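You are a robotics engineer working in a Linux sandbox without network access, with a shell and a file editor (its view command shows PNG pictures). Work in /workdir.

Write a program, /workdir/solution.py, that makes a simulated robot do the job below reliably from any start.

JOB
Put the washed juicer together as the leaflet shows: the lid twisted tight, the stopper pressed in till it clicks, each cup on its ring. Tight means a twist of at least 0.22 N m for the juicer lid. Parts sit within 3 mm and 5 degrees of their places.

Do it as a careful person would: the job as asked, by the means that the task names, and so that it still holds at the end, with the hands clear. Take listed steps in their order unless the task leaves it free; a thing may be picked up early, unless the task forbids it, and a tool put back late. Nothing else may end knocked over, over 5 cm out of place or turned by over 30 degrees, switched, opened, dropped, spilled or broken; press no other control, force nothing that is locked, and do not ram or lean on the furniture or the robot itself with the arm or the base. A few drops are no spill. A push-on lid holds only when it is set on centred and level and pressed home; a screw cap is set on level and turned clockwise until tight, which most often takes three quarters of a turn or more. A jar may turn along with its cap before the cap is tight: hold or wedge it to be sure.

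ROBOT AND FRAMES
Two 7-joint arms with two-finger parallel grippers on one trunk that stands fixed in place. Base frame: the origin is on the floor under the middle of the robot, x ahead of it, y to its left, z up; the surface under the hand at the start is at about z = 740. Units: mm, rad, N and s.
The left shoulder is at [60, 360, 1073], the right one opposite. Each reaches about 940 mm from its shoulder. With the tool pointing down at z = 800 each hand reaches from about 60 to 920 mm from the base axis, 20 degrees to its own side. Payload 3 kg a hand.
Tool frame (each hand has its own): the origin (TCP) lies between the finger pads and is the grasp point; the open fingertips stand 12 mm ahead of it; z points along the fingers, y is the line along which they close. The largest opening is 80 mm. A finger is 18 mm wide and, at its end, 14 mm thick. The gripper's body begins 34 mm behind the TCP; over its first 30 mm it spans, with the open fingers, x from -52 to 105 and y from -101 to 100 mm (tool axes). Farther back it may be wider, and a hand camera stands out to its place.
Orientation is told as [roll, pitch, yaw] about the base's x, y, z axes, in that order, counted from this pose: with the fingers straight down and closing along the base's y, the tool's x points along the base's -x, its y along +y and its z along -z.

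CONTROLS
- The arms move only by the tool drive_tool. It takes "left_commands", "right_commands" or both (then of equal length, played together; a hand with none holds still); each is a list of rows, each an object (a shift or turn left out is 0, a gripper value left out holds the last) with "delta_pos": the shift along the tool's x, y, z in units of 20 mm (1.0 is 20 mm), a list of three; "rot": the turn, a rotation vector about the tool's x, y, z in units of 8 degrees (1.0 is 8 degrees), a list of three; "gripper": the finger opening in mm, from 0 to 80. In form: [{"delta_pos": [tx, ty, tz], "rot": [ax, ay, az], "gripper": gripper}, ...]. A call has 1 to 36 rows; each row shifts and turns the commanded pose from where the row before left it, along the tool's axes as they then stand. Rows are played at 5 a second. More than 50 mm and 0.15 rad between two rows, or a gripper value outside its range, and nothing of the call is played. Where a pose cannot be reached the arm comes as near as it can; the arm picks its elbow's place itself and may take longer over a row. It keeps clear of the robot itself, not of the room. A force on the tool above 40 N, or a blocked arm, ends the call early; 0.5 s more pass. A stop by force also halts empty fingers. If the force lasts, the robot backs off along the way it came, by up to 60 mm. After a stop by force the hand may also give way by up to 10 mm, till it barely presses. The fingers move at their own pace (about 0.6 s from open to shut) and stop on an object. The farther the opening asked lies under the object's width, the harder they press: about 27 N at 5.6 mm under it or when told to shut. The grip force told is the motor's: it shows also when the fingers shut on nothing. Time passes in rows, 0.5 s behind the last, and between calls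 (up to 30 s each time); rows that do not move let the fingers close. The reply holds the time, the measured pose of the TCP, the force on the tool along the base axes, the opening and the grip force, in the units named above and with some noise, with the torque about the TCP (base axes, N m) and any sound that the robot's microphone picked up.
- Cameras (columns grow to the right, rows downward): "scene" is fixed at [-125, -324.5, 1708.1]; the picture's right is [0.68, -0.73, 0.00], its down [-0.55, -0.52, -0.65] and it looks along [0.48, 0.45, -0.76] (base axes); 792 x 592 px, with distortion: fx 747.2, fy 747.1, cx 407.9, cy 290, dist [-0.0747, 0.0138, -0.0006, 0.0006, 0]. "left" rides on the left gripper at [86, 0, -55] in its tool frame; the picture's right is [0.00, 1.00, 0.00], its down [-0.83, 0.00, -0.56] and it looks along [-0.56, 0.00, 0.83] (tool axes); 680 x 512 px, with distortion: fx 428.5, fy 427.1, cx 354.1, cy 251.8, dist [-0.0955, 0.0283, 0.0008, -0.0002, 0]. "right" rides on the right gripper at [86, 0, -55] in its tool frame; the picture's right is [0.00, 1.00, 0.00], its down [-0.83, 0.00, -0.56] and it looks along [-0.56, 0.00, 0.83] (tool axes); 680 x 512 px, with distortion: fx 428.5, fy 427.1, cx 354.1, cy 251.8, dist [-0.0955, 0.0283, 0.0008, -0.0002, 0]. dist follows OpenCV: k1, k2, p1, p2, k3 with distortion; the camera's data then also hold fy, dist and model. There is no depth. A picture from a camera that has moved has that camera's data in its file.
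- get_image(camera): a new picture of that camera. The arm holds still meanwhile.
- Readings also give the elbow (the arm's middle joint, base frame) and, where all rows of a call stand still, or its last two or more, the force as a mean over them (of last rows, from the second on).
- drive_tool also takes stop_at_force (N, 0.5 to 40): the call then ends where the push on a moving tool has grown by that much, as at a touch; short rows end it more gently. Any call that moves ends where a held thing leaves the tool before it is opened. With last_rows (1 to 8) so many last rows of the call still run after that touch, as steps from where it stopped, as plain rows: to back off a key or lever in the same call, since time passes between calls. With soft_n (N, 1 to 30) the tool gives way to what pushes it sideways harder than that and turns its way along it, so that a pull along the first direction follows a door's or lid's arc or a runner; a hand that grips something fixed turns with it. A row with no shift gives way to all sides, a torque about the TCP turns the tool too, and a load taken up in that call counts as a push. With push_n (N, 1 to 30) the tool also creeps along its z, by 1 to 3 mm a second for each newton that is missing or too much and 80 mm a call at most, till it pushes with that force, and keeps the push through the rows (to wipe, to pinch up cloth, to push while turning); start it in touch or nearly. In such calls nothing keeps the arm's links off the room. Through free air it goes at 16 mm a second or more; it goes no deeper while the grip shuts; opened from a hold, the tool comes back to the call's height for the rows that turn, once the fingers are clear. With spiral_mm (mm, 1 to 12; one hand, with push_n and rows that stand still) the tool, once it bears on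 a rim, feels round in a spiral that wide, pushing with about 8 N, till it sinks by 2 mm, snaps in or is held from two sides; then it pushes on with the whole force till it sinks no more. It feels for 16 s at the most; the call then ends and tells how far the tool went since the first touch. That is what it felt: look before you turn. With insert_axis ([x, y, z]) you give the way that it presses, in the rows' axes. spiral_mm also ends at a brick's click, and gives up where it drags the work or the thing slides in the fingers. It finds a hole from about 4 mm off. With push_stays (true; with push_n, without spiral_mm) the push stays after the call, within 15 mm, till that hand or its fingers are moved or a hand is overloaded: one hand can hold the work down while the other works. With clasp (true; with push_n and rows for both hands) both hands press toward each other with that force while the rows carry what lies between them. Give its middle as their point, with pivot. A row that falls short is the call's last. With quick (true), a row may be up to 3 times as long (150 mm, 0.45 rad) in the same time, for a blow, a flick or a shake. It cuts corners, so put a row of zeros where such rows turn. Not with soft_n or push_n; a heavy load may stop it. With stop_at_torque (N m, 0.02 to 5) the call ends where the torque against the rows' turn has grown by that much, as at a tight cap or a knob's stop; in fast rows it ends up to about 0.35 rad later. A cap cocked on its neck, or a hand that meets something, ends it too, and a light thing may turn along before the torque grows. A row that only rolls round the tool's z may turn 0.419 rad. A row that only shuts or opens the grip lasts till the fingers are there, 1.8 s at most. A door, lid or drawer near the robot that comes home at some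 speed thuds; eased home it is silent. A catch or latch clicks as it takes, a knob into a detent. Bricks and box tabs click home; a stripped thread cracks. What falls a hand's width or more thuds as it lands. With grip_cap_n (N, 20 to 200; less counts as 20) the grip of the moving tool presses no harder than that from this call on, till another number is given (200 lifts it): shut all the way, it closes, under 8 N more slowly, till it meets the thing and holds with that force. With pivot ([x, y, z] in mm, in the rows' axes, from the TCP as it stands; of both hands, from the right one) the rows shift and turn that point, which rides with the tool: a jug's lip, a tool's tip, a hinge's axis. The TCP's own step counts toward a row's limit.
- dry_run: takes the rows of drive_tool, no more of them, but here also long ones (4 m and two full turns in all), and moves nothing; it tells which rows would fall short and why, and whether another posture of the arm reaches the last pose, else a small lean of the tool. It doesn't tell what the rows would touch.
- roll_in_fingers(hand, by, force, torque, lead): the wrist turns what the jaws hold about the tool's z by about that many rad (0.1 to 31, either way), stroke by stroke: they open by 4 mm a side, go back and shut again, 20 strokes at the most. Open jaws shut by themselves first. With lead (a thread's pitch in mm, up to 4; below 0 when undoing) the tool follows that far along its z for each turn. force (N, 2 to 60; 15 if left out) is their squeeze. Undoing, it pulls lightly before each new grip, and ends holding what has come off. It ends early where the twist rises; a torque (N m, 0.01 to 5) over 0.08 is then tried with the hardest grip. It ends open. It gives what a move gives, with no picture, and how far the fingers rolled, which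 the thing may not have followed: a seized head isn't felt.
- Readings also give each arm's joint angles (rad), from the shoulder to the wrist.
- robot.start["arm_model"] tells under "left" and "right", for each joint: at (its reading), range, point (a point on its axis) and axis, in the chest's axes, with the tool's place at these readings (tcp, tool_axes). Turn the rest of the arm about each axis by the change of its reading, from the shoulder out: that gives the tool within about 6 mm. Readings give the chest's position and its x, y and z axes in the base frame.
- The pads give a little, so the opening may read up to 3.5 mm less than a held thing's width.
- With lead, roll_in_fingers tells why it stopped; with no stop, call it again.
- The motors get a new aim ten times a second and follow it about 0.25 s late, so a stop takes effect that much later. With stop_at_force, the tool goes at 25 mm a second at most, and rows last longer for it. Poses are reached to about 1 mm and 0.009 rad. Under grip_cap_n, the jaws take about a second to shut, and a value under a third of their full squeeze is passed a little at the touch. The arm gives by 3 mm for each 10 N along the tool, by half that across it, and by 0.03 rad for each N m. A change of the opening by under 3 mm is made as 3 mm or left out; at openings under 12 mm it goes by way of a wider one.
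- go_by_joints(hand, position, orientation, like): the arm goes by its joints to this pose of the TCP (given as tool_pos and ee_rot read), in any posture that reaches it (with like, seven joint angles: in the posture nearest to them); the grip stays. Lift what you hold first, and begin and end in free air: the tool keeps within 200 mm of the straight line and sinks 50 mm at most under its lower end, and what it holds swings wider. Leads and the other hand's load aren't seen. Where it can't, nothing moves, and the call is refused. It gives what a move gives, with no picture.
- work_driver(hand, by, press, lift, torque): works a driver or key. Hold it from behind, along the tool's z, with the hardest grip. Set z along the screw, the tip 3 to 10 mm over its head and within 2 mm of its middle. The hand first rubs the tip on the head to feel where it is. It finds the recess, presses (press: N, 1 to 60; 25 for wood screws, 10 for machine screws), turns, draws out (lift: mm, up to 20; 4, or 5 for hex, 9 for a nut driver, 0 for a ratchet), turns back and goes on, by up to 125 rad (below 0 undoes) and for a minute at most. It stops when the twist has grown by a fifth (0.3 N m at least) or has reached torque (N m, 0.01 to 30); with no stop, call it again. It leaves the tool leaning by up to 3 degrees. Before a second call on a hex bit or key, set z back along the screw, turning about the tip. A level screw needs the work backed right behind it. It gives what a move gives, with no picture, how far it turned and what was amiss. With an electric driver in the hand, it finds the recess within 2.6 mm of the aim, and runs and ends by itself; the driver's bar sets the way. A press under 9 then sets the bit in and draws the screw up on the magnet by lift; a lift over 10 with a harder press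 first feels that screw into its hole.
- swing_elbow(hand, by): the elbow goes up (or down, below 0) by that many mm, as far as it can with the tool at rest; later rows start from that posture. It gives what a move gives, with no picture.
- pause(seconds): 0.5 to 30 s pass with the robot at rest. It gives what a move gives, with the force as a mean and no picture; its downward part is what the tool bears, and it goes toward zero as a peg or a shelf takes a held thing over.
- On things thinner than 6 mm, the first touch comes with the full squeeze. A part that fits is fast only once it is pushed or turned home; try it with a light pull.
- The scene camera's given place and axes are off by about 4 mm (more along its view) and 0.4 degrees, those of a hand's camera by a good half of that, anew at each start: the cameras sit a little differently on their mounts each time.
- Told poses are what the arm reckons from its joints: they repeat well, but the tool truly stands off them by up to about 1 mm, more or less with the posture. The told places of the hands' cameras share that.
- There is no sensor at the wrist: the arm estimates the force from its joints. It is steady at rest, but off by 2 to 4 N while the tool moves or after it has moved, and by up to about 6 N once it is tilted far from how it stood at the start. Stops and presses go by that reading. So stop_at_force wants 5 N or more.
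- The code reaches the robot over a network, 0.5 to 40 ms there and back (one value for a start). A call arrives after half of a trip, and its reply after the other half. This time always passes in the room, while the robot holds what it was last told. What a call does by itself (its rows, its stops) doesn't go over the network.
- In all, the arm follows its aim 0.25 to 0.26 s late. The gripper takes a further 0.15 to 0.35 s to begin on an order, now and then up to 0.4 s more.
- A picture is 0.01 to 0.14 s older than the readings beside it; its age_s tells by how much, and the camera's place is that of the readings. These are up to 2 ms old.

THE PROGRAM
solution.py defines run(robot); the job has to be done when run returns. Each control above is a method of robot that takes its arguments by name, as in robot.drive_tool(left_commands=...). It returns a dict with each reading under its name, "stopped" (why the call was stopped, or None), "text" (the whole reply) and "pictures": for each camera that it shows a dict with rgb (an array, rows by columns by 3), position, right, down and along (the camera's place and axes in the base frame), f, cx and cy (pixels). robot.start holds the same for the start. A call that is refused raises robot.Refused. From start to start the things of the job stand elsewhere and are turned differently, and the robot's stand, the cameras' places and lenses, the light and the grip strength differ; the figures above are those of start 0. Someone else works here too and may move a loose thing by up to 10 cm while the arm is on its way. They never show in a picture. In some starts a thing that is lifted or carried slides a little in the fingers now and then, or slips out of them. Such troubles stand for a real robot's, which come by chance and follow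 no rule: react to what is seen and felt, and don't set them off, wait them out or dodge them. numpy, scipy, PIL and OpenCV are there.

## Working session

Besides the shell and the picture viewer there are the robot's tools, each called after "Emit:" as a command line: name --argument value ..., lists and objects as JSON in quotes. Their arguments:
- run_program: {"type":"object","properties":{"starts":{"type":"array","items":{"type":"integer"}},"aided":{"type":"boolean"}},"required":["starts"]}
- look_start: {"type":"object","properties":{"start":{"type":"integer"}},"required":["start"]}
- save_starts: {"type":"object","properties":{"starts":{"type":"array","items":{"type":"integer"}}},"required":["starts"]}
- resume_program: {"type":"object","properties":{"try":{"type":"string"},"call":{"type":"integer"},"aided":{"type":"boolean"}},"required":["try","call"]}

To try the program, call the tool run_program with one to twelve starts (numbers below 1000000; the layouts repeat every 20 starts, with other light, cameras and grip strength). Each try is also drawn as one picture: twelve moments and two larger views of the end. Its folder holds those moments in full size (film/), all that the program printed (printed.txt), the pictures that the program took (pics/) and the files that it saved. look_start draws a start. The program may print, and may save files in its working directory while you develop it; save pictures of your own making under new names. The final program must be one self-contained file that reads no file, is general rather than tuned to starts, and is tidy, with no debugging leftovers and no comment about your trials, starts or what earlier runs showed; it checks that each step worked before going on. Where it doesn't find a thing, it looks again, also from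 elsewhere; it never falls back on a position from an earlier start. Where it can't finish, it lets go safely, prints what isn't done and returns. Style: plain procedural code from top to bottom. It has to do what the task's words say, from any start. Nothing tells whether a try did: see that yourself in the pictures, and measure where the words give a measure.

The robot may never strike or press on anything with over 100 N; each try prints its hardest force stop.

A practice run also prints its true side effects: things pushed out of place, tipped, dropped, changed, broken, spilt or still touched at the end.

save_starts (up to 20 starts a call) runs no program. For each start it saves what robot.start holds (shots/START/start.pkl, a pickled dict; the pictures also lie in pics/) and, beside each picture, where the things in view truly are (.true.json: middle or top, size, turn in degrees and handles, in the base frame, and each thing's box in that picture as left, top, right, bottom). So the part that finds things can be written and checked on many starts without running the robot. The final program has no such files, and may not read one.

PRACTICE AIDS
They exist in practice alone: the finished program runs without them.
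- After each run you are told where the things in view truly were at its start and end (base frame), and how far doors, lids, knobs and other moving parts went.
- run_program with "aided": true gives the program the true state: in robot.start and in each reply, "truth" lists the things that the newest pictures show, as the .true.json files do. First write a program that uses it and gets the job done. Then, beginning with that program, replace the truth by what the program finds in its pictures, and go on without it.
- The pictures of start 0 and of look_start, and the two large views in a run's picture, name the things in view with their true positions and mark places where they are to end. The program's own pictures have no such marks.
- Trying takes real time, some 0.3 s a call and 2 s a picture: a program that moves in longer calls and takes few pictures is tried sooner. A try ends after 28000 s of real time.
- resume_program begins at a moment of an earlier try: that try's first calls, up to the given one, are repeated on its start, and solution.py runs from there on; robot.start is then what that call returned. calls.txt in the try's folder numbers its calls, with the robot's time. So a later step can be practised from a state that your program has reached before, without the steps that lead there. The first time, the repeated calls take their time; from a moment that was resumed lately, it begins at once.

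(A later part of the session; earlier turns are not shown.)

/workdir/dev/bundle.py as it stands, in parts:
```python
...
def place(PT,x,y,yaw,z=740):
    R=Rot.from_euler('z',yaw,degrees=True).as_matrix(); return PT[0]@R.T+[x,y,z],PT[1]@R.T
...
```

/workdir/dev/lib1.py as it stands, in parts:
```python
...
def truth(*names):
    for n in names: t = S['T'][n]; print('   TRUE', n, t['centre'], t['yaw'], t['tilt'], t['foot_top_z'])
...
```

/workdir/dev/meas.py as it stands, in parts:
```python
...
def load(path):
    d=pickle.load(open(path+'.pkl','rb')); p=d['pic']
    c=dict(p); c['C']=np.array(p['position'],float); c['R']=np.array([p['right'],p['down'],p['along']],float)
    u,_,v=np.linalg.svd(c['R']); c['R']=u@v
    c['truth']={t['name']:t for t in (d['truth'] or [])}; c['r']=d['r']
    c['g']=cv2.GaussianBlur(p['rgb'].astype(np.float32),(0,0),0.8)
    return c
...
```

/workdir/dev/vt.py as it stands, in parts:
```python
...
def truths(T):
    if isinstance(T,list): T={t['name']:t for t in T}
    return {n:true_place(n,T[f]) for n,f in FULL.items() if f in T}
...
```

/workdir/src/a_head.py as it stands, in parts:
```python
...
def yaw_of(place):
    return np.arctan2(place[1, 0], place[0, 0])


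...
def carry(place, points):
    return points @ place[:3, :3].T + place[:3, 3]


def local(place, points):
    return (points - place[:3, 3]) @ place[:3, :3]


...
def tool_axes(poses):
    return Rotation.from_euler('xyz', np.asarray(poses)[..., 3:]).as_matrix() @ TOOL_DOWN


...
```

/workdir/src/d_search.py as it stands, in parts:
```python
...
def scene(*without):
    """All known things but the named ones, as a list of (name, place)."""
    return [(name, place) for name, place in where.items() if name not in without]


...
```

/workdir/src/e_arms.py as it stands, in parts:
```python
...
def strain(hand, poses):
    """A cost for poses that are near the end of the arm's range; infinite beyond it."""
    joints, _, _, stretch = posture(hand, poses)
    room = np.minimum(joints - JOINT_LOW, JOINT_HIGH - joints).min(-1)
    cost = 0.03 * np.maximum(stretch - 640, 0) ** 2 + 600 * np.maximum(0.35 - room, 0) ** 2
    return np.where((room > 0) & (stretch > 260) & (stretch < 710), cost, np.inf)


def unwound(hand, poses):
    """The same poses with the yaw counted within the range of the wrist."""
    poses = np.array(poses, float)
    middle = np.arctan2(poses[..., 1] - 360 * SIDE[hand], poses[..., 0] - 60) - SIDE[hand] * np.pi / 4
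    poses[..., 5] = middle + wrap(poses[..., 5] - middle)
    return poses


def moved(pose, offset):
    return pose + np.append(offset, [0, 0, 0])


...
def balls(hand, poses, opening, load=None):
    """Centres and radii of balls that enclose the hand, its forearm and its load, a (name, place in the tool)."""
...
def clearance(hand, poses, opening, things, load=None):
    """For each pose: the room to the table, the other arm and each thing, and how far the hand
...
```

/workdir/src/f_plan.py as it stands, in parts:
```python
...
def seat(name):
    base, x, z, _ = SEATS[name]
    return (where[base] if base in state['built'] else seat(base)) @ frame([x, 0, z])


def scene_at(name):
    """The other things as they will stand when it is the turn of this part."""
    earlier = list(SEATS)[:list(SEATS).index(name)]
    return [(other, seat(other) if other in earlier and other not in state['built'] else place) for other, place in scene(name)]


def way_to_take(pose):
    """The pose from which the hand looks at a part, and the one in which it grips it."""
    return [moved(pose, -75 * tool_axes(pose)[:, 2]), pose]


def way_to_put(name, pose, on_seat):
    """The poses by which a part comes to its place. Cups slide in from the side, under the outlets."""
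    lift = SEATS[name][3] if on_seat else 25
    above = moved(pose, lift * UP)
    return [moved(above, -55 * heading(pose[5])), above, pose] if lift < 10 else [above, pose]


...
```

```bash
cd /workdir; cat src/e_arms.py src/f_plan.py; cat dev/t7.py
```

```text
# ---------------------------------------------------------------- arms

SIDE = {'left': 1, 'right': -1}
OTHER = {'left': 'right', 'right': 'left'}
JOINT_LOW = np.array([-2.7, -1.6, -1.0, 0.2, -2.7, 0.25, -3.5])
JOINT_HIGH = np.array([2.7, 1.6, 1.0, 2.95, 2.7, 3.0, 1.93])


def posture(hand, poses):
    """Joint angles, wrist and elbow for poses of a hand, with the elbow up, and the arm's stretch."""
    side, axes = SIDE[hand], tool_axes(poses.reshape(-1, 6)).reshape(*poses.shape[:-1], 3, 3)
    shoulder, z = np.array([60, 360 * side, 1073.0]), axes[..., 2]
    upper, fore = np.hypot(316, 82.5), np.hypot(384, 82.5)

    def angle(a, b, about):
        return np.arctan2((np.cross(a, b) * about).sum(-1), (a * b).sum(-1))

    def swung(by):
        return np.sin(by)[..., None] * out + np.cos(by)[..., None] * UP

    flange = poses[..., :3] - 207 * z
    along = unit((flange - shoulder) * [1, 1, 0]) - 0.5 * UP
    for _ in range(8):
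        offset = unit(along - (along * z).sum(-1, keepdims=True) * z)
        wrist = flange - 88 * offset
        stretch, out = np.linalg.norm(wrist - shoulder, axis=-1), unit((wrist - shoulder) * [1, 1, 0])
        dip = np.arccos((wrist - shoulder)[..., 2] / stretch)
        rise = dip - np.arccos(np.clip((upper ** 2 + stretch ** 2 - fore ** 2) / (2 * upper * stretch), -1, 1))
        fall = dip + np.arccos(np.clip((fore ** 2 + stretch ** 2 - upper ** 2) / (2 * fore * stretch), -1, 1))
        fall += np.arctan2(82.5, 384)
        along = swung(fall)
    lean = rise - np.arctan2(82.5, 316)
    joints = np.stack([-side * np.arctan2(out[..., 1], out[..., 0]), lean, 0 * lean, fall - lean,
                       -side * angle(np.cross(UP, out), unit(np.cross(along, z)), along),
                       np.arccos(np.clip((along * z).sum(-1), -1, 1)),
                       wrap(np.pi / 4 - side * angle(offset, -axes[..., 0], z)) - np.pi / 4], -1)
    return joints, wrist, shoulder + upper * swung(rise), stretch


def strain(hand, poses):
    """A cost for poses that are near the end of the arm's range; infinite beyond it."""
    joints, _, _, stretch = posture(hand, poses)
    room = np.minimum(joints - JOINT_LOW, JOINT_HIGH - joints).min(-1)
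    cost = 0.03 * np.maximum(stretch - 640, 0) ** 2 + 600 * np.maximum(0.35 - room, 0) ** 2
    return np.where((room > 0) & (stretch > 260) & (stretch < 710), cost, np.inf)


def unwound(hand, poses):
    """The same poses with the yaw counted within the range of the wrist."""
    poses = np.array(poses, float)
    middle = np.arctan2(poses[..., 1] - 360 * SIDE[hand], poses[..., 0] - 60) - SIDE[hand] * np.pi / 4
    poses[..., 5] = middle + wrap(poses[..., 5] - middle)
    return poses


def moved(pose, offset):
    return pose + np.append(offset, [0, 0, 0])


def pose_from(hand, tool):
    return unwound(hand, [*tool[:3, 3], *Rotation.from_matrix(tool[:3, :3] @ TOOL_DOWN).as_euler('xyz')])


def act(control, **arguments):
    reply = getattr(state['robot'], control)(**arguments)
    if 'left_tool_pos' in reply:
        state['readings'] = reply
    return reply


def reading(hand, name):
    return state['readings'][hand + '_' + name]


def pose_of(hand):
    return unwound(hand, [*reading(hand, 'tool_pos'), *reading(hand, 'ee_rot')])


def between(a, b, step, turn):
    count = int(max(np.linalg.norm((b - a)[:3]) / step, np.linalg.norm((b - a)[3:]) / turn)) + 1
    return np.linspace(a, b, count + 1)


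def rows_through(hand, poses, step=40.0, turn=0.13):
    """Rows that lead from where the hand is through the poses, with a halt at each corner."""
    rows, last = [], pose_of(hand)
    for pose in poses:
        way = between(last, pose, step, turn)
        axes = tool_axes(way)
        rows += [{}] if rows else []
        for i in range(len(way) - 1):
            rows.append({'delta_pos': ((way[i + 1] - way[i])[:3] @ axes[i] / 20).tolist(),
                         'rot': (Rotation.from_matrix(axes[i].T @ axes[i + 1]).as_rotvec() / (8 * DEG)).tolist()})
        last = pose
    return rows


def move(hand, *poses, step=40.0, turn=0.13, **options):
    """Moves through the poses in straight lines; gives the last reply."""
    rows = rows_through(hand, poses, step, turn)
    for first in range(0, len(rows), 36):
        reply = act('drive_tool', **{hand + '_commands': rows[first:first + 36]}, **options)
        if reply['stopped'] or 'out of reach' in reply['text']:
            break
    return reply


def feel(hand, pose, step=2.5, force=6.0):
    """Moves slowly toward a pose till something is touched; gives the way that is left."""
    for limit in (force, force + 2):
        before = pose_of(hand)
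        if not move(hand, pose, step=step, stop_at_force=limit)['stopped']:
            break
        if np.linalg.norm((pose - pose_of(hand))[:3]) < 6 or np.linalg.norm((before - pose_of(hand))[:3]) < 1:
            break
    return np.linalg.norm((pose - pose_of(hand))[:3])


def set_grip(hand, opening):
    if abs(reading(hand, 'grip_width') - opening) > 1:
        act('drive_tool', **{hand + '_commands': [{'gripper': float(opening)}]})


def look(hand):
    picture = act('get_image', camera=hand)['pictures'][hand]
    return make_view(picture, hand, tool_frame(pose_of(hand)), reading(hand, 'grip_width'))


# ---------------------------------------------------------------- keeping clear

def balls(hand, poses, opening, load=None):
    """Centres and radii of balls that enclose the hand, its forearm and its load, a (name, place in the tool)."""
    parts = [(x, side * (opening / 2 + y), z, r) for x in (-3, 3) for side in (1, -1)
             for z, y, r in ((5, 7, 7), (-2, 7, 7), (-9, 8, 8), (-17, 11, 10), (-26, 14, 12))]
    parts += [(x, y, -46, 12) for x in (-10, 10) for y in np.linspace(-91, 91, 13)]
    parts += [(0, y, -78, 33) for y in np.linspace(-73, 73, 5)]
    parts += [(-38, 0, -60, 20), (88, 0, -64, 23), (55, 0, -82, 14), (0, -60, -127, 36),
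              (0, 0, -135, 50), (0, 0, -175, 54), (0, 0, -207, 64)]
    if load:
        skin = SHAPES[load[0]]['skin']
        parts += [(*point, 2) for point in carry(load[1], skin[::len(skin) // 90 + 1])]
    parts = np.array(parts, float)
    _, wrist, elbow, _ = posture(hand, poses)
    arm = wrist[:, None] + np.linspace(0, 1, 6)[:, None] * (elbow - wrist)[:, None]
    centres = poses[:, None, :3] + np.einsum('pij,bj->pbi', tool_axes(poses), parts[:, :3])
    return np.concatenate([centres, arm], 1), np.append(parts[:, 3], [64] * 6)


def clearance(hand, poses, opening, things, load=None):
    """For each pose: the room to the table, the other arm and each thing, and how far the hand
    sticks out of the area in which the things were found, beyond which there may be walls."""
    centres, radii = balls(hand, poses, opening, load)
    theirs, their_radii = balls(OTHER[hand], pose_of(OTHER[hand])[None], 80)
    mine, large = radii > 15, their_radii > 15
    apart = np.linalg.norm(centres[:, mine, None] - theirs[0, large], axis=-1) - radii[mine, None] - their_radii[large]
    room = [(centres[..., 2] - radii).min(1) - TABLE, apart.min((1, 2)) - 10]
    for name, place in things:
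        points = local(place, centres)
        gaps = np.linalg.norm(points - SHAPES[name]['middle'], axis=-1) - SHAPES[name]['reach']
        near = gaps < radii + 30
        gaps[near] = gap(name, points[near])
        room.append((gaps - radii).min(1))
    left, right, back = state['area']
    beyond = np.maximum.reduce([centres[..., 1] - left, right - centres[..., 1], centres[..., 0] - back]) + radii
    return np.stack(room, 1), np.maximum(beyond.max(1), 0)


def routes(hand, goal):
    """Clear ways to a pose, each up, across and down, the best first."""
    start, opening, load = pose_of(hand), reading(hand, 'grip_width'), held.get(hand)
    ends, stuck_out = clearance(hand, np.array([start, goal]), opening, scene(), load)
    hubs = [(start + goal)[:2] / 2, [400, 200 * SIDE[hand]], [0.5 * min(start[0], goal[0]) + 180, (start + goal)[1] / 2]]
    choices = []
    for z in np.arange(max(start[2], goal[2]), 1230, 25):
        a, b = moved(start, (z - start[2]) * UP), moved(goal, (z - goal[2]) * UP)
        for way in [[a, b]] + [[a, np.append(hub, a[2:]), np.append(hub, b[2:]), b] for hub in hubs]:
            length = sum(np.linalg.norm((q - p)[:3]) for p, q in zip(way, way[1:]))
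            choices.append((length + 2.5 * z + 40 * len(way), way))
    for _, way in sorted(choices, key=lambda choice: choice[0]):
        legs = [between(start, way[0], 15, 1), np.vstack([between(p, q, 15, 0.12) for p, q in zip(way, way[1:])]),
                between(way[-1], goal, 15, 1)]
        poses = np.vstack(legs)
        if not np.isfinite(strain(hand, poses[len(legs[0]):])).all() or abs(np.diff(posture(hand, poses)[0], axis=0)).max() > 0.6:
            continue
        room, beyond = clearance(hand, poses, opening, scene(), load)
        needed = np.repeat([np.minimum(ends[0], 2) - 1.5, 0 * ends[0] + 12, np.minimum(ends[1], 2) - 1.5], list(map(len, legs)), 0)
        if (room >= needed).all() and beyond.max() < stuck_out.max() + 8:
            corners = [start, *way, goal]
            yield [q for p, q in zip(corners, corners[1:]) if abs(q - p).max() > 1e-6] or [goal]


def in_reach(hand, poses):
    rows = [row for row in rows_through(hand, poses, 150, 0.5) if row]
    return 'fall short' not in state['robot'].dry_run(**{hand + '_commands': rows[:36]})['text']


def travel(hand, goal):
    """Takes a hand to a pose by a clear way."""
    goal = unwound(hand, goal)
    for _, way in zip(range(6), routes(hand, goal)):
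        if in_reach(hand, way):
            reply = move(hand, *way)
            check_hold(hand)
            if reply['stopped'] or np.linalg.norm((pose_of(hand) - goal)[:3]) > 12:
                raise Trouble('the %s hand was stopped on its way' % hand)
            return
    raise Trouble('no clear way for the %s hand' % hand)


def park(hand):
    """Takes a hand out of the way, and sets its elbow upright if that has wandered."""
    pose = np.array([330, 360 * SIDE[hand], 1150, 0, 0, 0.0])
    if abs(pose_of(hand) - pose).max() > 5:
        travel(hand, pose)
    if abs(reading(hand, 'joint angles')[2]) > 0.35 and hand not in held:
        act('go_by_joints', hand=hand, position=pose[:3].tolist(), orientation=[0, 0, 0], like=posture(hand, pose)[0].tolist())


# ---------------------------------------------------------------- choosing hands and grips

def grip(z, width, wide, loose, out=0.0, shut=0.0, pitches=(0,), spare=()):
    """How a part is held: the TCP is z over its foot and, on a wall, out from its axis. The fingers come
    wide apart, are told to shut, then read width, and let go by opening to loose. Spare pitches serve
    only to move the part on the table."""
    return dict(z=z, width=width, wide=wide, loose=loose, out=out, shut=shut, pitches=pitches, spare=spare)


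GRIPS = {
    'bowl': grip(40, 3.2, 28, 14, out=48.25),
    'seal': grip(18, 33.5, 54, 42, shut=32.5, spare=(15,)),
    'cage': grip(60.5, 4, 24, 14, out=43.4),
    'strainer': grip(68.5, 3.2, 24, 14, out=37.8),
    'auger': grip(72, 21.5, 45, 40, spare=(20,)),
    'lid': grip(81, 49, 72, 70, spare=(20,)),
    'gate': grip(35, 25.5, 48, 40, pitches=(-15,), spare=(0, 15, 30, -30)),
    'stopper': grip(25, 20.5, 44, 38, pitches=(-15,), spare=(0, 15, 30)),
    'hopper': grip(50.5, 3.5, 25, 16, out=42.25),
    'pusher': grip(82, 27, 50, 42, spare=(20,)),
    'pulp cup': grip(63, 58, 80, 76, pitches=(55,), spare=(0, 25)),
    'juice cup': grip(63, 58, 80, 76, pitches=(55,), spare=(0, 25)),
}

# In the order of the leaflet: the part that carries it, its x and z there, and the height from which it is let down.
SEATS = {
    'bowl': ('motor', 0, 95, 42),
    'seal': ('bowl', 0, 0.3, 50),
    'cage': ('bowl', 0, 4, 58),
    'strainer': ('bowl', 0, 4, 66),
    'auger': ('motor', 0, 108, 66),
    'lid': ('bowl', 0, 40, 58),
    'gate': ('bowl', 82.5, 13, 30),
    'stopper': ('bowl', -90, 18, 26),
    'hopper': ('lid', 0, 83, 26),
    'pusher': ('lid', 0, 52.5, 88),
    'pulp cup': ('motor', 100, 6.3, 4),
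    'juice cup': ('motor', -100, 6.3, 4),
}


def seat(name):
    base, x, z, _ = SEATS[name]
    return (where[base] if base in state['built'] else seat(base)) @ frame([x, 0, z])


def scene_at(name):
    """The other things as they will stand when it is the turn of this part."""
    earlier = list(SEATS)[:list(SEATS).index(name)]
    return [(other, seat(other) if other in earlier and other not in state['built'] else place) for other, place in scene(name)]


def way_to_take(pose):
    """The pose from which the hand looks at a part, and the one in which it grips it."""
    return [moved(pose, -75 * tool_axes(pose)[:, 2]), pose]


def way_to_put(name, pose, on_seat):
    """The poses by which a part comes to its place. Cups slide in from the side, under the outlets."""
    lift = SEATS[name][3] if on_seat else 25
    above = moved(pose, lift * UP)
    return [moved(above, -55 * heading(pose[5])), above, pose] if lift < 10 else [above, pose]


def options(hand, name, place, things, purpose, spare=False):
    """For each way to hold a part: the cost and the best pose of the hand to 'take' it from a place,
    'leave' it there on the table or 'seat' it there."""
    hold, period = GRIPS[name], SHAPES[name]['period']
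    turns = (0, 180) if period == np.pi else range(0, 360, 15)
    keys, poses, ways = [], [], []
    for pitch in hold['pitches'] + (hold['spare'] if spare else ()):
        for side in (1, -1) if hold['out'] else (0,):
            for turn in turns:
                pose = np.array([*place[:3, 3] + hold['z'] * UP, 0, pitch * DEG, yaw_of(place) + turn * DEG])
                pose = unwound(hand, moved(pose, side * hold['out'] * tool_axes(pose)[:, 1]))
                way = way_to_take(pose) if purpose == 'take' else way_to_put(name, pose, purpose == 'seat')
                keys.append((hand, pitch, side, turn if period == 2 * np.pi else 0))
                poses.append(pose)
                ways.append(np.vstack([np.linspace(way[0], way[-2], 3), np.linspace(way[-2], pose, 5)[1:], moved(way[0], 50 * UP)]))
    poses, ways = np.array(poses), np.array(ways)
    opening = hold['wide'] if purpose == 'take' else hold['loose']
    room, beyond = clearance(hand, ways.reshape(-1, 6), opening, things + [(name, place)])
    room, beyond = room.reshape(*ways.shape[:2], -1).min(1), beyond.reshape(ways.shape[:2]).max(1)
    costs = strain(hand, ways).max(1) + (np.maximum(16 - room, 0) ** 2).sum(1) + 4 * beyond
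    costs[(room[:, :-1].min(1) < (0.3 if purpose == 'seat' else 2.5)) | (room[:, -1] < 0.3)] = np.inf
    if purpose == 'seat':
        x = SEATS[name][1]
        best_yaw = yaw_of(place) + (np.pi if x > 0 else 0 if x < 0 else np.pi / 2)
        costs += 60 * wrap(poses[:, 5] - best_yaw, 2 * np.pi if x else np.pi) ** 2
    costs += 4 * wrap(poses[:, 5]) ** 2
    found = {}
    for key, cost, pose in zip(keys, costs, poses):
        if cost < found.get(key, (np.inf,))[0] and (key, name, purpose) not in state['failed']:
            found[key] = (cost, pose)
    return found


def both_hands(name, place, things, purpose, spare=False):
    return {key: value for hand in HANDS for key, value in options(hand, name, place, things, purpose, spare).items()}


def best_pair(takes, puts):
    """The cheapest hold that serves both to take and to put, or None."""
    shared = [key for key in takes if key in puts]
    return min(shared, key=lambda key: takes[key][0] + puts[key][0]) if shared else None


def free_spots(name):
    """Places on the table, among the places where the things were found, the roomiest first."""
    hull = state['table']
    (x0, y0), (x1, y1) = hull.min(0), hull.max(0)
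    spots = np.array([(x, y, TABLE) for x in np.arange(x0, x1, 25) for y in np.arange(y0, y1, 25)
                      if cv2.pointPolygonTest(hull, (float(x), float(y)), False) > 0])
    room = np.min([gap(other, local(place, spots + 3 * UP)) for other, place in scene(name)], 0) - SHAPES[name]['radius']
    rank = np.minimum(room, 70) - 0.03 * np.linalg.norm(spots[:, :2] - [450, 0], axis=1)
    return [upright(spots[k]) for k in np.argsort(-rank) if room[k] > 20]


def plan_relay(name):
    """A hold, its poses and a spot on the table from which the part can go on to its seat."""
    later = scene_at(name)
    takes, seats = both_hands(name, where[name], scene(name), 'take', True), both_hands(name, seat(name), later, 'seat')
    plans = []
    for spot in free_spots(name)[:150] if takes and seats else []:
        for yaw in np.arange(0, SHAPES[name]['period'] or 1, np.pi / 2):
            place = spot @ upright([0, 0, 0], yaw)
            again = both_hands(name, place, later, 'take')
            second = best_pair(again, seats)
            leaves = both_hands(name, place, scene(name), 'leave', True) if second else {}
            key = best_pair(takes, leaves)
            if key:
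                plans.append((takes[key][0] + leaves[key][0] + again[second][0] + seats[second][0], key, takes[key][1], leaves[key][1], place))
        if len(plans) > 5:
            break
    return min(plans, key=lambda plan: plan[0])[1:] if plans else None


import vt
from vt import *
exec(''.join(open(f).read() for f in sorted(glob.glob('/workdir/src/[e-f]_*.py'))), vars(vt))
from vt import *
def setup(s):
    m,w=pickle.load(open('/workdir/data/%d/cal.pkl'%s,'rb')); where.clear(); where.update(w); held.clear()
    state.update(built=['motor'],failed=set(),readings={})
    for h in HANDS: sethand(h,[330,360*SIDE[h],1150,0,0,0],80)
    skin=np.vstack([carry(P,SHAPES[n]['skin']) for n,P in scene()])
    state['area']=(max(skin[:,1].max()+25,470),min(skin[:,1].min()-25,-470),skin[:,0].max()+25)
    state['table']=cv2.convexHull(np.array([P[:2,3] for n,P in scene()],np.float32))[:,0]
def sethand(h,p,w): state['readings'].update({h+'_tool_pos':list(p[:3]),h+'_ee_rot':list(p[3:]),h+'_grip_width':w})
def go(h,goal,w):
    state['readings'][h+'_grip_width']=w
    way=next(routes(h,unwound(h,goal)),None); sethand(h,goal,w)
    return '!NOWAY' if way is None else '%d/%d'%(max(p[2] for p in way),len(way))
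def carryit(name,key,a,b,onseat):
    h=key[0]; o=OTHER[h]; r=[]
    if abs(pose_of(o)[2]-1150)>1: r.append(go(o,np.array([330,360*SIDE[o],1150,0,0,0.]),40))
    r.append(go(h,way_to_take(a)[0],GRIPS[name]['wide'])); held[h]=(name,np.linalg.inv(tool_frame(a))@where.pop(name)); sethand(h,moved(a,30*UP),0)
    way=way_to_put(name,b,onseat); r.append(go(h,way[0],GRIPS[name]['width'])); del held[h]; sethand(h,moved(way[0],30*UP),40)
    return r
for s in map(int,sys.argv[1:]):
    setup(s); t=time.time(); out=[]
    def relay(name,tag):
        p=plan_relay(name)
        if not p: out.append('%s!NORELAY %s'%(tag,name)); return
        key,a,b,place=p; r=carryit(name,key,a,b,False); where[name]=place
        out.append('%s %s %s%d->%s%s'%(tag,name,key[0][0],key[1],place[:2,3].round().astype(int).tolist(),r if '!NOWAY' in r else ''))
    for name in SEATS:
        if not both_hands(name,where[name],scene_at(name),'take',True): relay(name,'EARLY')
    for name in SEATS:
        for k in range(2):
            save=dict(state['readings'])
            for h in HANDS: sethand(h,[330,360*SIDE[h],1150,0,0,0],80)
            takes,seats=both_hands(name,where[name],scene(name),'take'),both_hands(name,seat(name),scene(name),'seat'); key=best_pair(takes,seats)
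            if key or k: state['readings']=save; break
            relay(name,'RELAY')
        if not key: out.append('!FAIL %s %d %d'%(name,len(takes),len(seats)))
        else:
            r=carryit(name,key,takes[key][1],seats[key][1],True)
            out.append('%s:%s%d,%d'%(name[:3],key[0][0],takes[key][0],seats[key][0])+(str(r) if '!NOWAY' in r else ''))
        where[name]=seat(name); state['built'].append(name)
    print(s,' '.join(out),'%.0fs'%(time.time()-t),flush=True)
```

```bash
cd /workdir; cat dev/vt.py; cat dev/lib1.py | head -150; ls runs
```

```text
import sys, glob, pickle, time, os
import numpy as np, cv2
exec(''.join(open(f).read() for f in sorted(glob.glob('/workdir/src/[a-d]_*.py'))), globals())
FULL={'motor':'juicer motor','leaflet':'juicer leaflet','block':'stopper block','hopper':'feed hopper','bowl':'juicer bowl','seal':'shaft seal','gate':'pulp gate','stopper':'spout stopper','auger':'juicer auger','cage':'sweeper cage','strainer':'juice strainer','lid':'juicer lid','pulp cup':'pulp cup','pusher':'food pusher','juice cup':'juice cup'}
def true_place(n,t):
    T=upright([t['centre'][0],t['centre'][1],t['foot_top_z'][0]],t['yaw']*DEG)
    if n=='bowl': T[:3,3]=carry(T,np.array([2.7,3.3,0]))
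    return T
def truths(T):
    if isinstance(T,list): T={t['name']:t for t in T}
    return {n:true_place(n,T[f]) for n,f in FULL.items() if f in T}
def loadview(path,hand=None,told=False):
    d=pickle.load(open(path+'.pkl','rb')); p=d['pic']; r=d['r'] or {}
    C=np.array(p['position'],float); R=np.array([p['right'],p['down'],p['along']],float); u,_,v=np.linalg.svd(R); cam=frame(C,(u@v).T)
    if hand is None:
        hand=min(HANDS,key=lambda h:np.linalg.norm(np.array(r[h+'_tool_pos'])-C))
    if hand+'_tool_pos' in r and not told: tool=tool_frame(np.array(list(r[hand+'_tool_pos'])+list(r[hand+'_ee_rot'])))
    else: tool=cam@np.linalg.inv(LENS)
    v=make_view(p,hand,tool,r.get(hand+'_grip_width',80)); v['pic']=p; v['truth']=truths(d['truth'] or []); v['name']=path.split('/')[-1]; v['told']=cam; v['r']=r
    return v
def undist(v):
    p=v['pic']; return cv2.undistort(p['rgb'],v['lens'],np.array(p['dist']))
def draw(v,group,others=[],size=460,edges=True,gain=0.7,full=False):
    m=expected(v,group,others,np.zeros(3)); im=(255*(undist(v)/255.)**gain).astype(np.uint8)[:,:,::-1]
    pts=m['pixels']
    if len(pts)==0 or full: lo=np.zeros(2,int); hi=v['size']
    else: lo=np.maximum(pts.min(0)-14,0).astype(int); hi=np.minimum(pts.max(0)+14,v['size']).astype(int)
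    k=size/max(hi-lo)
    im=cv2.resize(im[lo[1]:hi[1],lo[0]:hi[0]],None,fx=k,fy=k,interpolation=cv2.INTER_CUBIC)
    if edges:
        for p in ((v['points']-lo+.5)*k).astype(int):
            if 0<=p[0]<im.shape[1] and 0<=p[1]<im.shape[0]: im[p[1],p[0]]=(255,255,0)
    if len(pts):
        ap=misses(m,np.zeros((1,6)))[1][0]/m['slack']
        for p,a in zip((pts-lo+.5)*k-.5,ap): cv2.circle(im,(int(p[0]*8),int(p[1]*8)),9,(0,255,0) if a<1.2 else (255,0,255),-1,cv2.LINE_AA,3)
    im=im[::-1,::-1].copy(); cv2.putText(im,v['name'],(3,14),0,0.5,(0,255,255),1)
    return im
def sheet(ims,name='a',W=1900):
    rows=[];cur=[];w=0
    for i in ims:
        if w+i.shape[1]>W and cur: rows.append(cur);cur=[];w=0
        cur.append(i);w+=i.shape[1]
    rows.append(cur)
    W=max(sum(i.shape[1] for i in r) for r in rows)
    out=np.zeros((sum(max(i.shape[0] for i in r) for r in rows),W,3),np.uint8);y=0
    for r in rows:
        x=0
        for i in r: out[y:y+i.shape[0],x:x+i.shape[1]]=i;x+=i.shape[1]
        y+=max(i.shape[0] for i in r)
    cv2.imwrite('/workdir/pics/'+name+'.png',out)
def mount0():
    m=pickle.load(open('/workdir/dev/mount0.pkl','rb'))
    for h in HANDS:
        a=np.array([m[h[0]+str(i)] for i in range(6)]); mount[h]=frame(a[:3],Rotation.from_rotvec(-a[3:]/1000).as_matrix())
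import numpy as np, cv2, pickle
from scipy.spatial.transform import Rotation as Rot
R0 = np.diag([-1.0, 1.0, -1.0])
S = {'cmd': {}}
D = np.radians
def ori(yaw=0.0, pitch=0.0, roll=0.0):
    return Rot.from_euler('xyz', [roll, pitch, yaw]).as_matrix() @ R0
def begin(robot):
    S['robot'] = robot; S['r'] = robot.start; S['T'] = {}
    if 'left_tool_pos' not in robot.start: S['r'] = robot.pause(seconds=0.5)
    for h in ('left', 'right'): S['cmd'][h] = pose(h)
    note(robot.start)
def note(r):
    if 'left_tool_pos' in r: S['r'] = r
    for t in r.get('truth') or []: S['T'][t['name']] = t
    return r
def pose(h):
    r = S['r']
    return np.array(r[h + '_tool_pos'], float), Rot.from_euler('xyz', r[h + '_ee_rot']).as_matrix() @ R0
def rows_to(p0, Ra, p1, Rb, step=45.0, ang=0.14, grip=None):
    rv = Rot.from_matrix(Ra.T @ Rb).as_rotvec()
    n = int(max(1, np.ceil(np.linalg.norm(p1 - p0) / step), np.ceil(np.linalg.norm(rv) / ang)))
    rows = []
    R = Ra
    for i in range(n):
        row = {'delta_pos': (R.T @ (p1 - p0) / n / 20).tolist(), 'rot': (np.degrees(rv / n) / 8).tolist()}
        if grip is not None: row['gripper'] = grip
        rows.append(row)
        R = R @ Rot.from_rotvec(rv / n).as_matrix()
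    return rows
def extra(r):
    return ' | '.join(l for l in r['text'].split('\n') if not l.startswith(('time', 'left_', 'right_', 'chest', 'left joints', 'right joints', 'truth')))
def show(h, r, tag, p=None, R=None):
    p1, R1 = pose(h)
    e = '' if p is None else 'err %s %s' % (np.round(p1 - p, 1), np.round(1000 * Rot.from_matrix(R1 @ R.T).as_rotvec()).astype(int))
    print(tag, h[0], p1, e, 'F', r[h + '_ft_force'], 'T', r[h + '_wrist_torque'], 'w', r[h + '_grip_width'], r[h + '_finger_force'], 't', r['time'], extra(r))
def move(h, p, R=None, step=45.0, grip=None, ang=0.14, still=0, tag='move', **kw):
    p0, Ra = S['cmd'][h]
    if R is None: R = Ra
    p = np.array(p, float)
    rows = rows_to(p0, Ra, p, R, step, ang, grip=grip) + [{}] * still
    for i in range(0, len(rows), 36):
        r = note(S['robot'].drive_tool(**{h + '_commands': rows[i:i + 36]}, **kw))
        if r['stopped']: break
    S['cmd'][h] = (p, R)
    if r['stopped'] or 'push_n' in kw or 'soft_n' in kw or 'commanded pose' in r['text']: S['cmd'][h] = pose(h)
    show(h, r, tag, p, R)
    return r
def rel(h, d, **kw):
    return move(h, S['cmd'][h][0] + d, **kw)
def grip(h, w, **kw):
    r = note(S['robot'].drive_tool(**{h + '_commands': [{'gripper': w}]}, **kw)); show(h, r, 'grip'); return r
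def snap(cam, name):
    r = note(S['robot'].get_image(camera=cam))
    pic = r['pictures'][cam]
    cv2.imwrite(name + '.png', pic['rgb'][:, :, ::-1])
    pickle.dump({'pic': pic, 'truth': r.get('truth'), 'r': {k: v for k, v in S['r'].items() if k != 'pictures'}}, open(name + '.pkl', 'wb'))
    return pic
def truth(*names):
    for n in names: t = S['T'][n]; print('   TRUE', n, t['centre'], t['yaw'], t['tilt'], t['foot_top_z'])
def at(n): return np.array(S['T'][n]['centre'][:2] + [0.0])
CAM = np.array([86.0, 0, -55]); LOOK = np.array([-0.5618, 0, 0.8273])
Z = np.array([0, 0, 1.0])
def aim(target, dist, yaw, elev):
    R = ori(D(yaw), D(elev) - np.arctan2(0.8273, 0.5618))
    c = np.array(target, float) - dist * (R @ LOOK)
    return c - R @ CAM, R
def fetch(h, watch, name, tag, off, tcp, yaw, w, M, zc, cap=None):
    """pick by truth, carry over M to height zc of TCP, correct by truth"""
    R = ori(D(yaw)); u = R[:, 1]
    p = S['cmd'][h][0]
    move(h, [p[0], p[1], max(p[2], 1000)])
    P = at(name)
    move(h, P + u * off + Z * 1000, R, grip=w)
    move(h, P + u * off + Z * (740 + tcp + 45)); snap(h, tag + '_a'); truth(name)
    P = at(name)
    move(h, P + u * off + Z * (740 + tcp + 20))
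    move(h, P + u * off + Z * (740 + tcp), step=10)
    grip(h, 0)
    rel(h, Z * 40, step=15); snap(h, tag + '_b'); truth(name)
    p = S['cmd'][h][0]
    move(h, [p[0], p[1], zc + 20])
    move(h, M + u * off + Z * (zc + 20))
    move(h, M + u * off + Z * zc); snap(h, tag + '_c'); truth(name)
    rel(h, M - at(name)); snap(watch, tag + '_d'); truth(name)
def spin(h, deg, n, tag='spin', still=0, **kw):
    r = note(S['robot'].drive_tool(**{h + '_commands': [{'rot': [0, 0, deg / n / 8]}] * n + [{}] * still}, **kw))
    S['cmd'][h] = (pose(h)[0], S['cmd'][h][1] @ Rot.from_rotvec([0, 0, D(deg)]).as_matrix() if not r['stopped'] else pose(h)[1])
    show(h, r, tag + ' yaw %.1f' % np.degrees(r[h + '_ee_rot'][2])); return r
def az(d): return np.array([np.cos(D(d)), np.sin(D(d)), 0])
002_start3
003_start0
004_start0
005_start0
006_start0
007_start0
008_start0
009_start20
009_start21
009_start22
009_start23
010_start24
010_start25
010_start26
010_start27
010_start28
010_start29
010_start30
010_start31
011_start32
011_start33
011_start34
011_start35
011_start36
011_start37
011_start38
011_start39
012_start0
013_start0
014_start0
015_start0
```

View /workdir/start0/pics/000_scene.png

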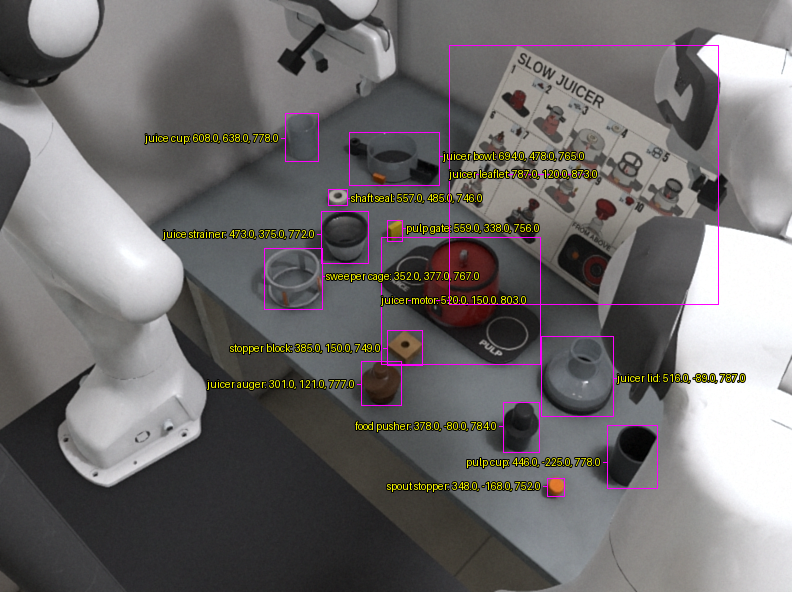

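```bash
cd /workdir; export OMP_NUM_THREADS=1 OPENBLAS_NUM_THREADS=1
cat > dev/pl.py <<'EOF'
import vt
from vt import *
exec(''.join(open(f).read() for f in sorted(glob.glob('/workdir/src/[e-f]_*.py'))), vars(vt))
from vt import *
def setup(s):
    m,w=pickle.load(open('/workdir/data/%d/cal.pkl'%s,'rb')); where.clear(); where.update(w); held.clear()
    T=truths(pickle.load(open('/workdir/data/%d/truth.pkl'%s,'rb')))
    for n in T:
        if n not in where or np.linalg.norm((where[n]-T[n])[:2,3])>30 and n!='leaflet': where[n]=T[n]
    state.update(built=['motor'],failed=set(),readings={})
    for h in HANDS: sethand(h,[330,360*SIDE[h],1150,0,0,0],80)
    skin=np.vstack([carry(P,SHAPES[n]['skin']) for n,P in scene()])
    state['area']=(max(skin[:,1].max()+25,470),min(skin[:,1].min()-25,-470),skin[:,0].max()+25)
    state['table']=cv2.convexHull(np.array([P[:2,3] for n,P in scene()],np.float32))[:,0]
def sethand(h,p,w): state['readings'].update({h+'_tool_pos':list(p[:3]),h+'_ee_rot':list(p[3:]),h+'_grip_width':w})
def why(hand,name,place,things,purpose,pitches=None,top=3):
    hold, period = GRIPS[name], SHAPES[name]['period']
    out=[]
    for pitch in pitches or hold['pitches']:
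        for side in (1,-1) if hold['out'] else (0,):
            for turn in (0,180) if period==np.pi else range(0,360,15):
                pose = np.array([*place[:3, 3] + hold['z'] * UP, 0, pitch * DEG, yaw_of(place) + turn * DEG])
                pose = unwound(hand, moved(pose, side * hold['out'] * tool_axes(pose)[:, 1]))
                way = way_to_take(pose) if purpose == 'take' else way_to_put(name, pose, purpose == 'seat')
                ways=np.vstack([np.linspace(way[0], way[-2], 3), np.linspace(way[-2], pose, 5)[1:], moved(way[0], 50 * UP)])
                op=hold['wide'] if purpose == 'take' else hold['loose']
                th=things+[(name,place)]
                room,b=clearance(hand,ways,op,th)
                names=['table','arm']+[n for n,_ in th]
                i,j=np.unravel_index(room.argmin(),room.shape)
                c,r=balls(hand,ways[i:i+1],op)
                bi=-1
                if j>1: bi=(gap(th[j-2][0],local(th[j-2][1],c[0]))-r).argmin()
                out.append((room.min()-(0 if np.isfinite(strain(hand,ways).max()) else 100),'%s p%d s%d yaw%d: %s step%d ball%d room %.1f strain %.0f'%(hand[0],pitch,side,pose[5]/DEG,names[j],i,bi,room.min(),strain(hand,ways).max())))
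    for o in sorted(out,reverse=True)[:top]: print('    ',name,purpose,o[1])
EOF
cat > dev/t8.py <<'EOF'
from pl import *
setup(20)
for name in SEATS:
    for h in ['left']: why(h,name,seat(name),scene_at(name),'seat',top=2)
for s,n in [(20,'cage'),(26,'strainer'),(30,'strainer'),(31,'strainer'),(33,'strainer'),(27,'auger'),(22,'gate'),(25,'gate'),(30,'gate'),(32,'bowl')]:
    setup(s); print(s,n,where[n][:2,3].round())
    for h in HANDS: why(h,n,where[n],scene_at(n),'take',top=2)
EOF
cd dev; python t8.py
```

```text
     bowl seat l p0 s1 yaw-45: bowl step6 ball17 room 5.6 strain 0
     bowl seat l p0 s1 yaw29: bowl step6 ball17 room 5.6 strain 5
     seal seat l p0 s0 yaw74: bowl step6 ball9 room -0.1 strain 15
     seal seat l p0 s0 yaw14: bowl step6 ball9 room -0.1 strain 6
     cage seat l p0 s1 yaw-75: cage step6 ball5 room 4.7 strain 0
     cage seat l p0 s1 yaw-105: cage step6 ball15 room 4.7 strain 0
     strainer seat l p0 s1 yaw-75: cage step6 ball10 room 3.6 strain 0
     strainer seat l p0 s1 yaw-15: cage step6 ball0 room 3.6 strain 0
     auger seat l p0 s0 yaw59: auger step6 ball0 room 4.5 strain 0
     auger seat l p0 s0 yaw-30: auger step6 ball0 room 4.5 strain 0
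     lid seat l p0 s0 yaw59: lid step6 ball2 room 10.5 strain 0
     lid seat l p0 s0 yaw-120: lid step6 ball2 room 10.5 strain 0
     gate seat l p-15 s0 yaw-90: lid step0 ball52 room -21.5 strain 8
     gate seat l p-15 s0 yaw89: gate step6 ball0 room 6.5 strain inf
     stopper seat l p-15 s0 yaw-75: stopper step6 ball10 room 8.0 strain 18
     stopper seat l p-15 s0 yaw-120: stopper step6 ball15 room 8.0 strain 0
     hopper seat l p0 s1 yaw-225: hopper step6 ball5 room 6.1 strain 43
     hopper seat l p0 s1 yaw-135: hopper step6 ball15 room 6.1 strain 0
     pusher seat l p0 s0 yaw-165: hopper step6 ball0 room 5.4 strain 0
     pusher seat l p0 s0 yaw29: hopper step6 ball5 room 5.4 strain 0
     pulp cup seat l p55 s0 yaw-90: bowl step0 ball48 room -12.8 strain 0
     pulp cup seat l p55 s0 yaw-105: motor step0 ball15 room -24.2 strain 0
     juice cup seat l p55 s0 yaw89: bowl step0 ball48 room -25.6 strain 0
     juice cup seat l p55 s0 yaw74: bowl step0 ball48 room -25.8 strain 0
20 cage [353. 377.]
     cage take l p0 s1 yaw-44: cage step6 ball5 room 9.6 strain inf
     cage take l p0 s1 yaw-224: cage step6 ball5 room 9.6 strain inf
     cage take r p0 s1 yaw90: arm step7 ball-1 room -7.9 strain 83
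     cage take r p0 s-1 yaw270: arm step7 ball-1 room -7.9 strain 144
26 strainer [399. 384.]
     strainer take l p0 s1 yaw35: strainer step6 ball5 room 10.2 strain inf
     strainer take l p0 s1 yaw-54: strainer step6 ball5 room 10.2 strain inf
     strainer take r p0 s1 yaw200: arm step7 ball-1 room -10.9 strain 133
     strainer take r p0 s-1 yaw20: arm step7 ball-1 room -10.9 strain 133
30 strainer [342. 379.]
     strainer take l p0 s1 yaw-136: strainer step6 ball15 room 10.2 strain inf
     strainer take l p0 s-1 yaw133: strainer step6 ball0 room 10.2 strain inf
     strainer take r p0 s1 yaw88: arm step7 ball-1 room -14.2 strain 89
     strainer take r p0 s-1 yaw268: arm step7 ball-1 room -14.2 strain 140
31 strainer [376. 491.]
     strainer take l p0 s-1 yaw131: strainer step6 ball10 room 10.2 strain inf
     strainer take l p0 s1 yaw56: strainer step6 ball15 room 10.2 strain inf
     strainer take r p0 s1 yaw266: arm step7 ball-1 room -10.2 strain inf
     strainer take r p0 s-1 yaw86: arm step7 ball-1 room -10.2 strain inf
33 strainer [373. 415.]
     strainer take l p0 s1 yaw82: strainer step6 ball15 room 10.2 strain inf
     strainer take l p0 s1 yaw52: strainer step6 ball15 room 10.2 strain inf
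     strainer take r p0 s1 yaw232: arm step7 ball-1 room -11.4 strain inf
     strainer take r p0 s-1 yaw52: arm step7 ball-1 room -11.4 strain inf
27 auger [ 321. -416.]
     auger take l p0 s0 yaw59: arm step7 ball-1 room -20.9 strain inf
     auger take l p0 s0 yaw44: arm step7 ball-1 room -20.9 strain inf
     auger take r p0 s0 yaw74: auger step6 ball5 room 6.2 strain inf
     auger take r p0 s0 yaw-135: auger step6 ball5 room 6.2 strain inf
22 gate [560. -34.]
     gate take l p-15 s0 yaw-210: lid step4 ball46 room -26.9 strain 0
     gate take l p-15 s0 yaw-30: motor step6 ball32 room -11.1 strain inf
     gate take r p-15 s0 yaw-30: motor step6 ball32 room -11.1 strain 19
     gate take r p-15 s0 yaw149: lid step4 ball46 room -26.9 strain 0
25 gate [725. -10.]
     gate take l p-15 s0 yaw26: motor step6 ball52 room -44.0 strain 7
     gate take l p-15 s0 yaw-153: leaflet step6 ball52 room -21.3 strain inf
     gate take r p-15 s0 yaw26: motor step6 ball52 room -44.0 strain 16
     gate take r p-15 s0 yaw206: lid step6 ball59 room -24.6 strain inf
30 gate [635.   6.]
     gate take l p-15 s0 yaw-216: leaflet step6 ball52 room -28.8 strain 21
     gate take l p-15 s0 yaw-36: lid step6 ball54 room -32.7 strain 72
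     gate take r p-15 s0 yaw143: leaflet step6 ball52 room -28.8 strain 0
     gate take r p-15 s0 yaw-36: lid step6 ball58 room -44.7 strain 0
32 bowl [939. 380.]
     bowl take l p0 s1 yaw-118: bowl step6 ball7 room 12.6 strain inf
     bowl take l p0 s-1 yaw-118: bowl step6 ball2 room 12.6 strain inf
     bowl take r p0 s1 yaw241: bowl step6 ball7 room 12.6 strain inf
     bowl take r p0 s1 yaw76: bowl step6 ball7 room 12.6 strain inf
```

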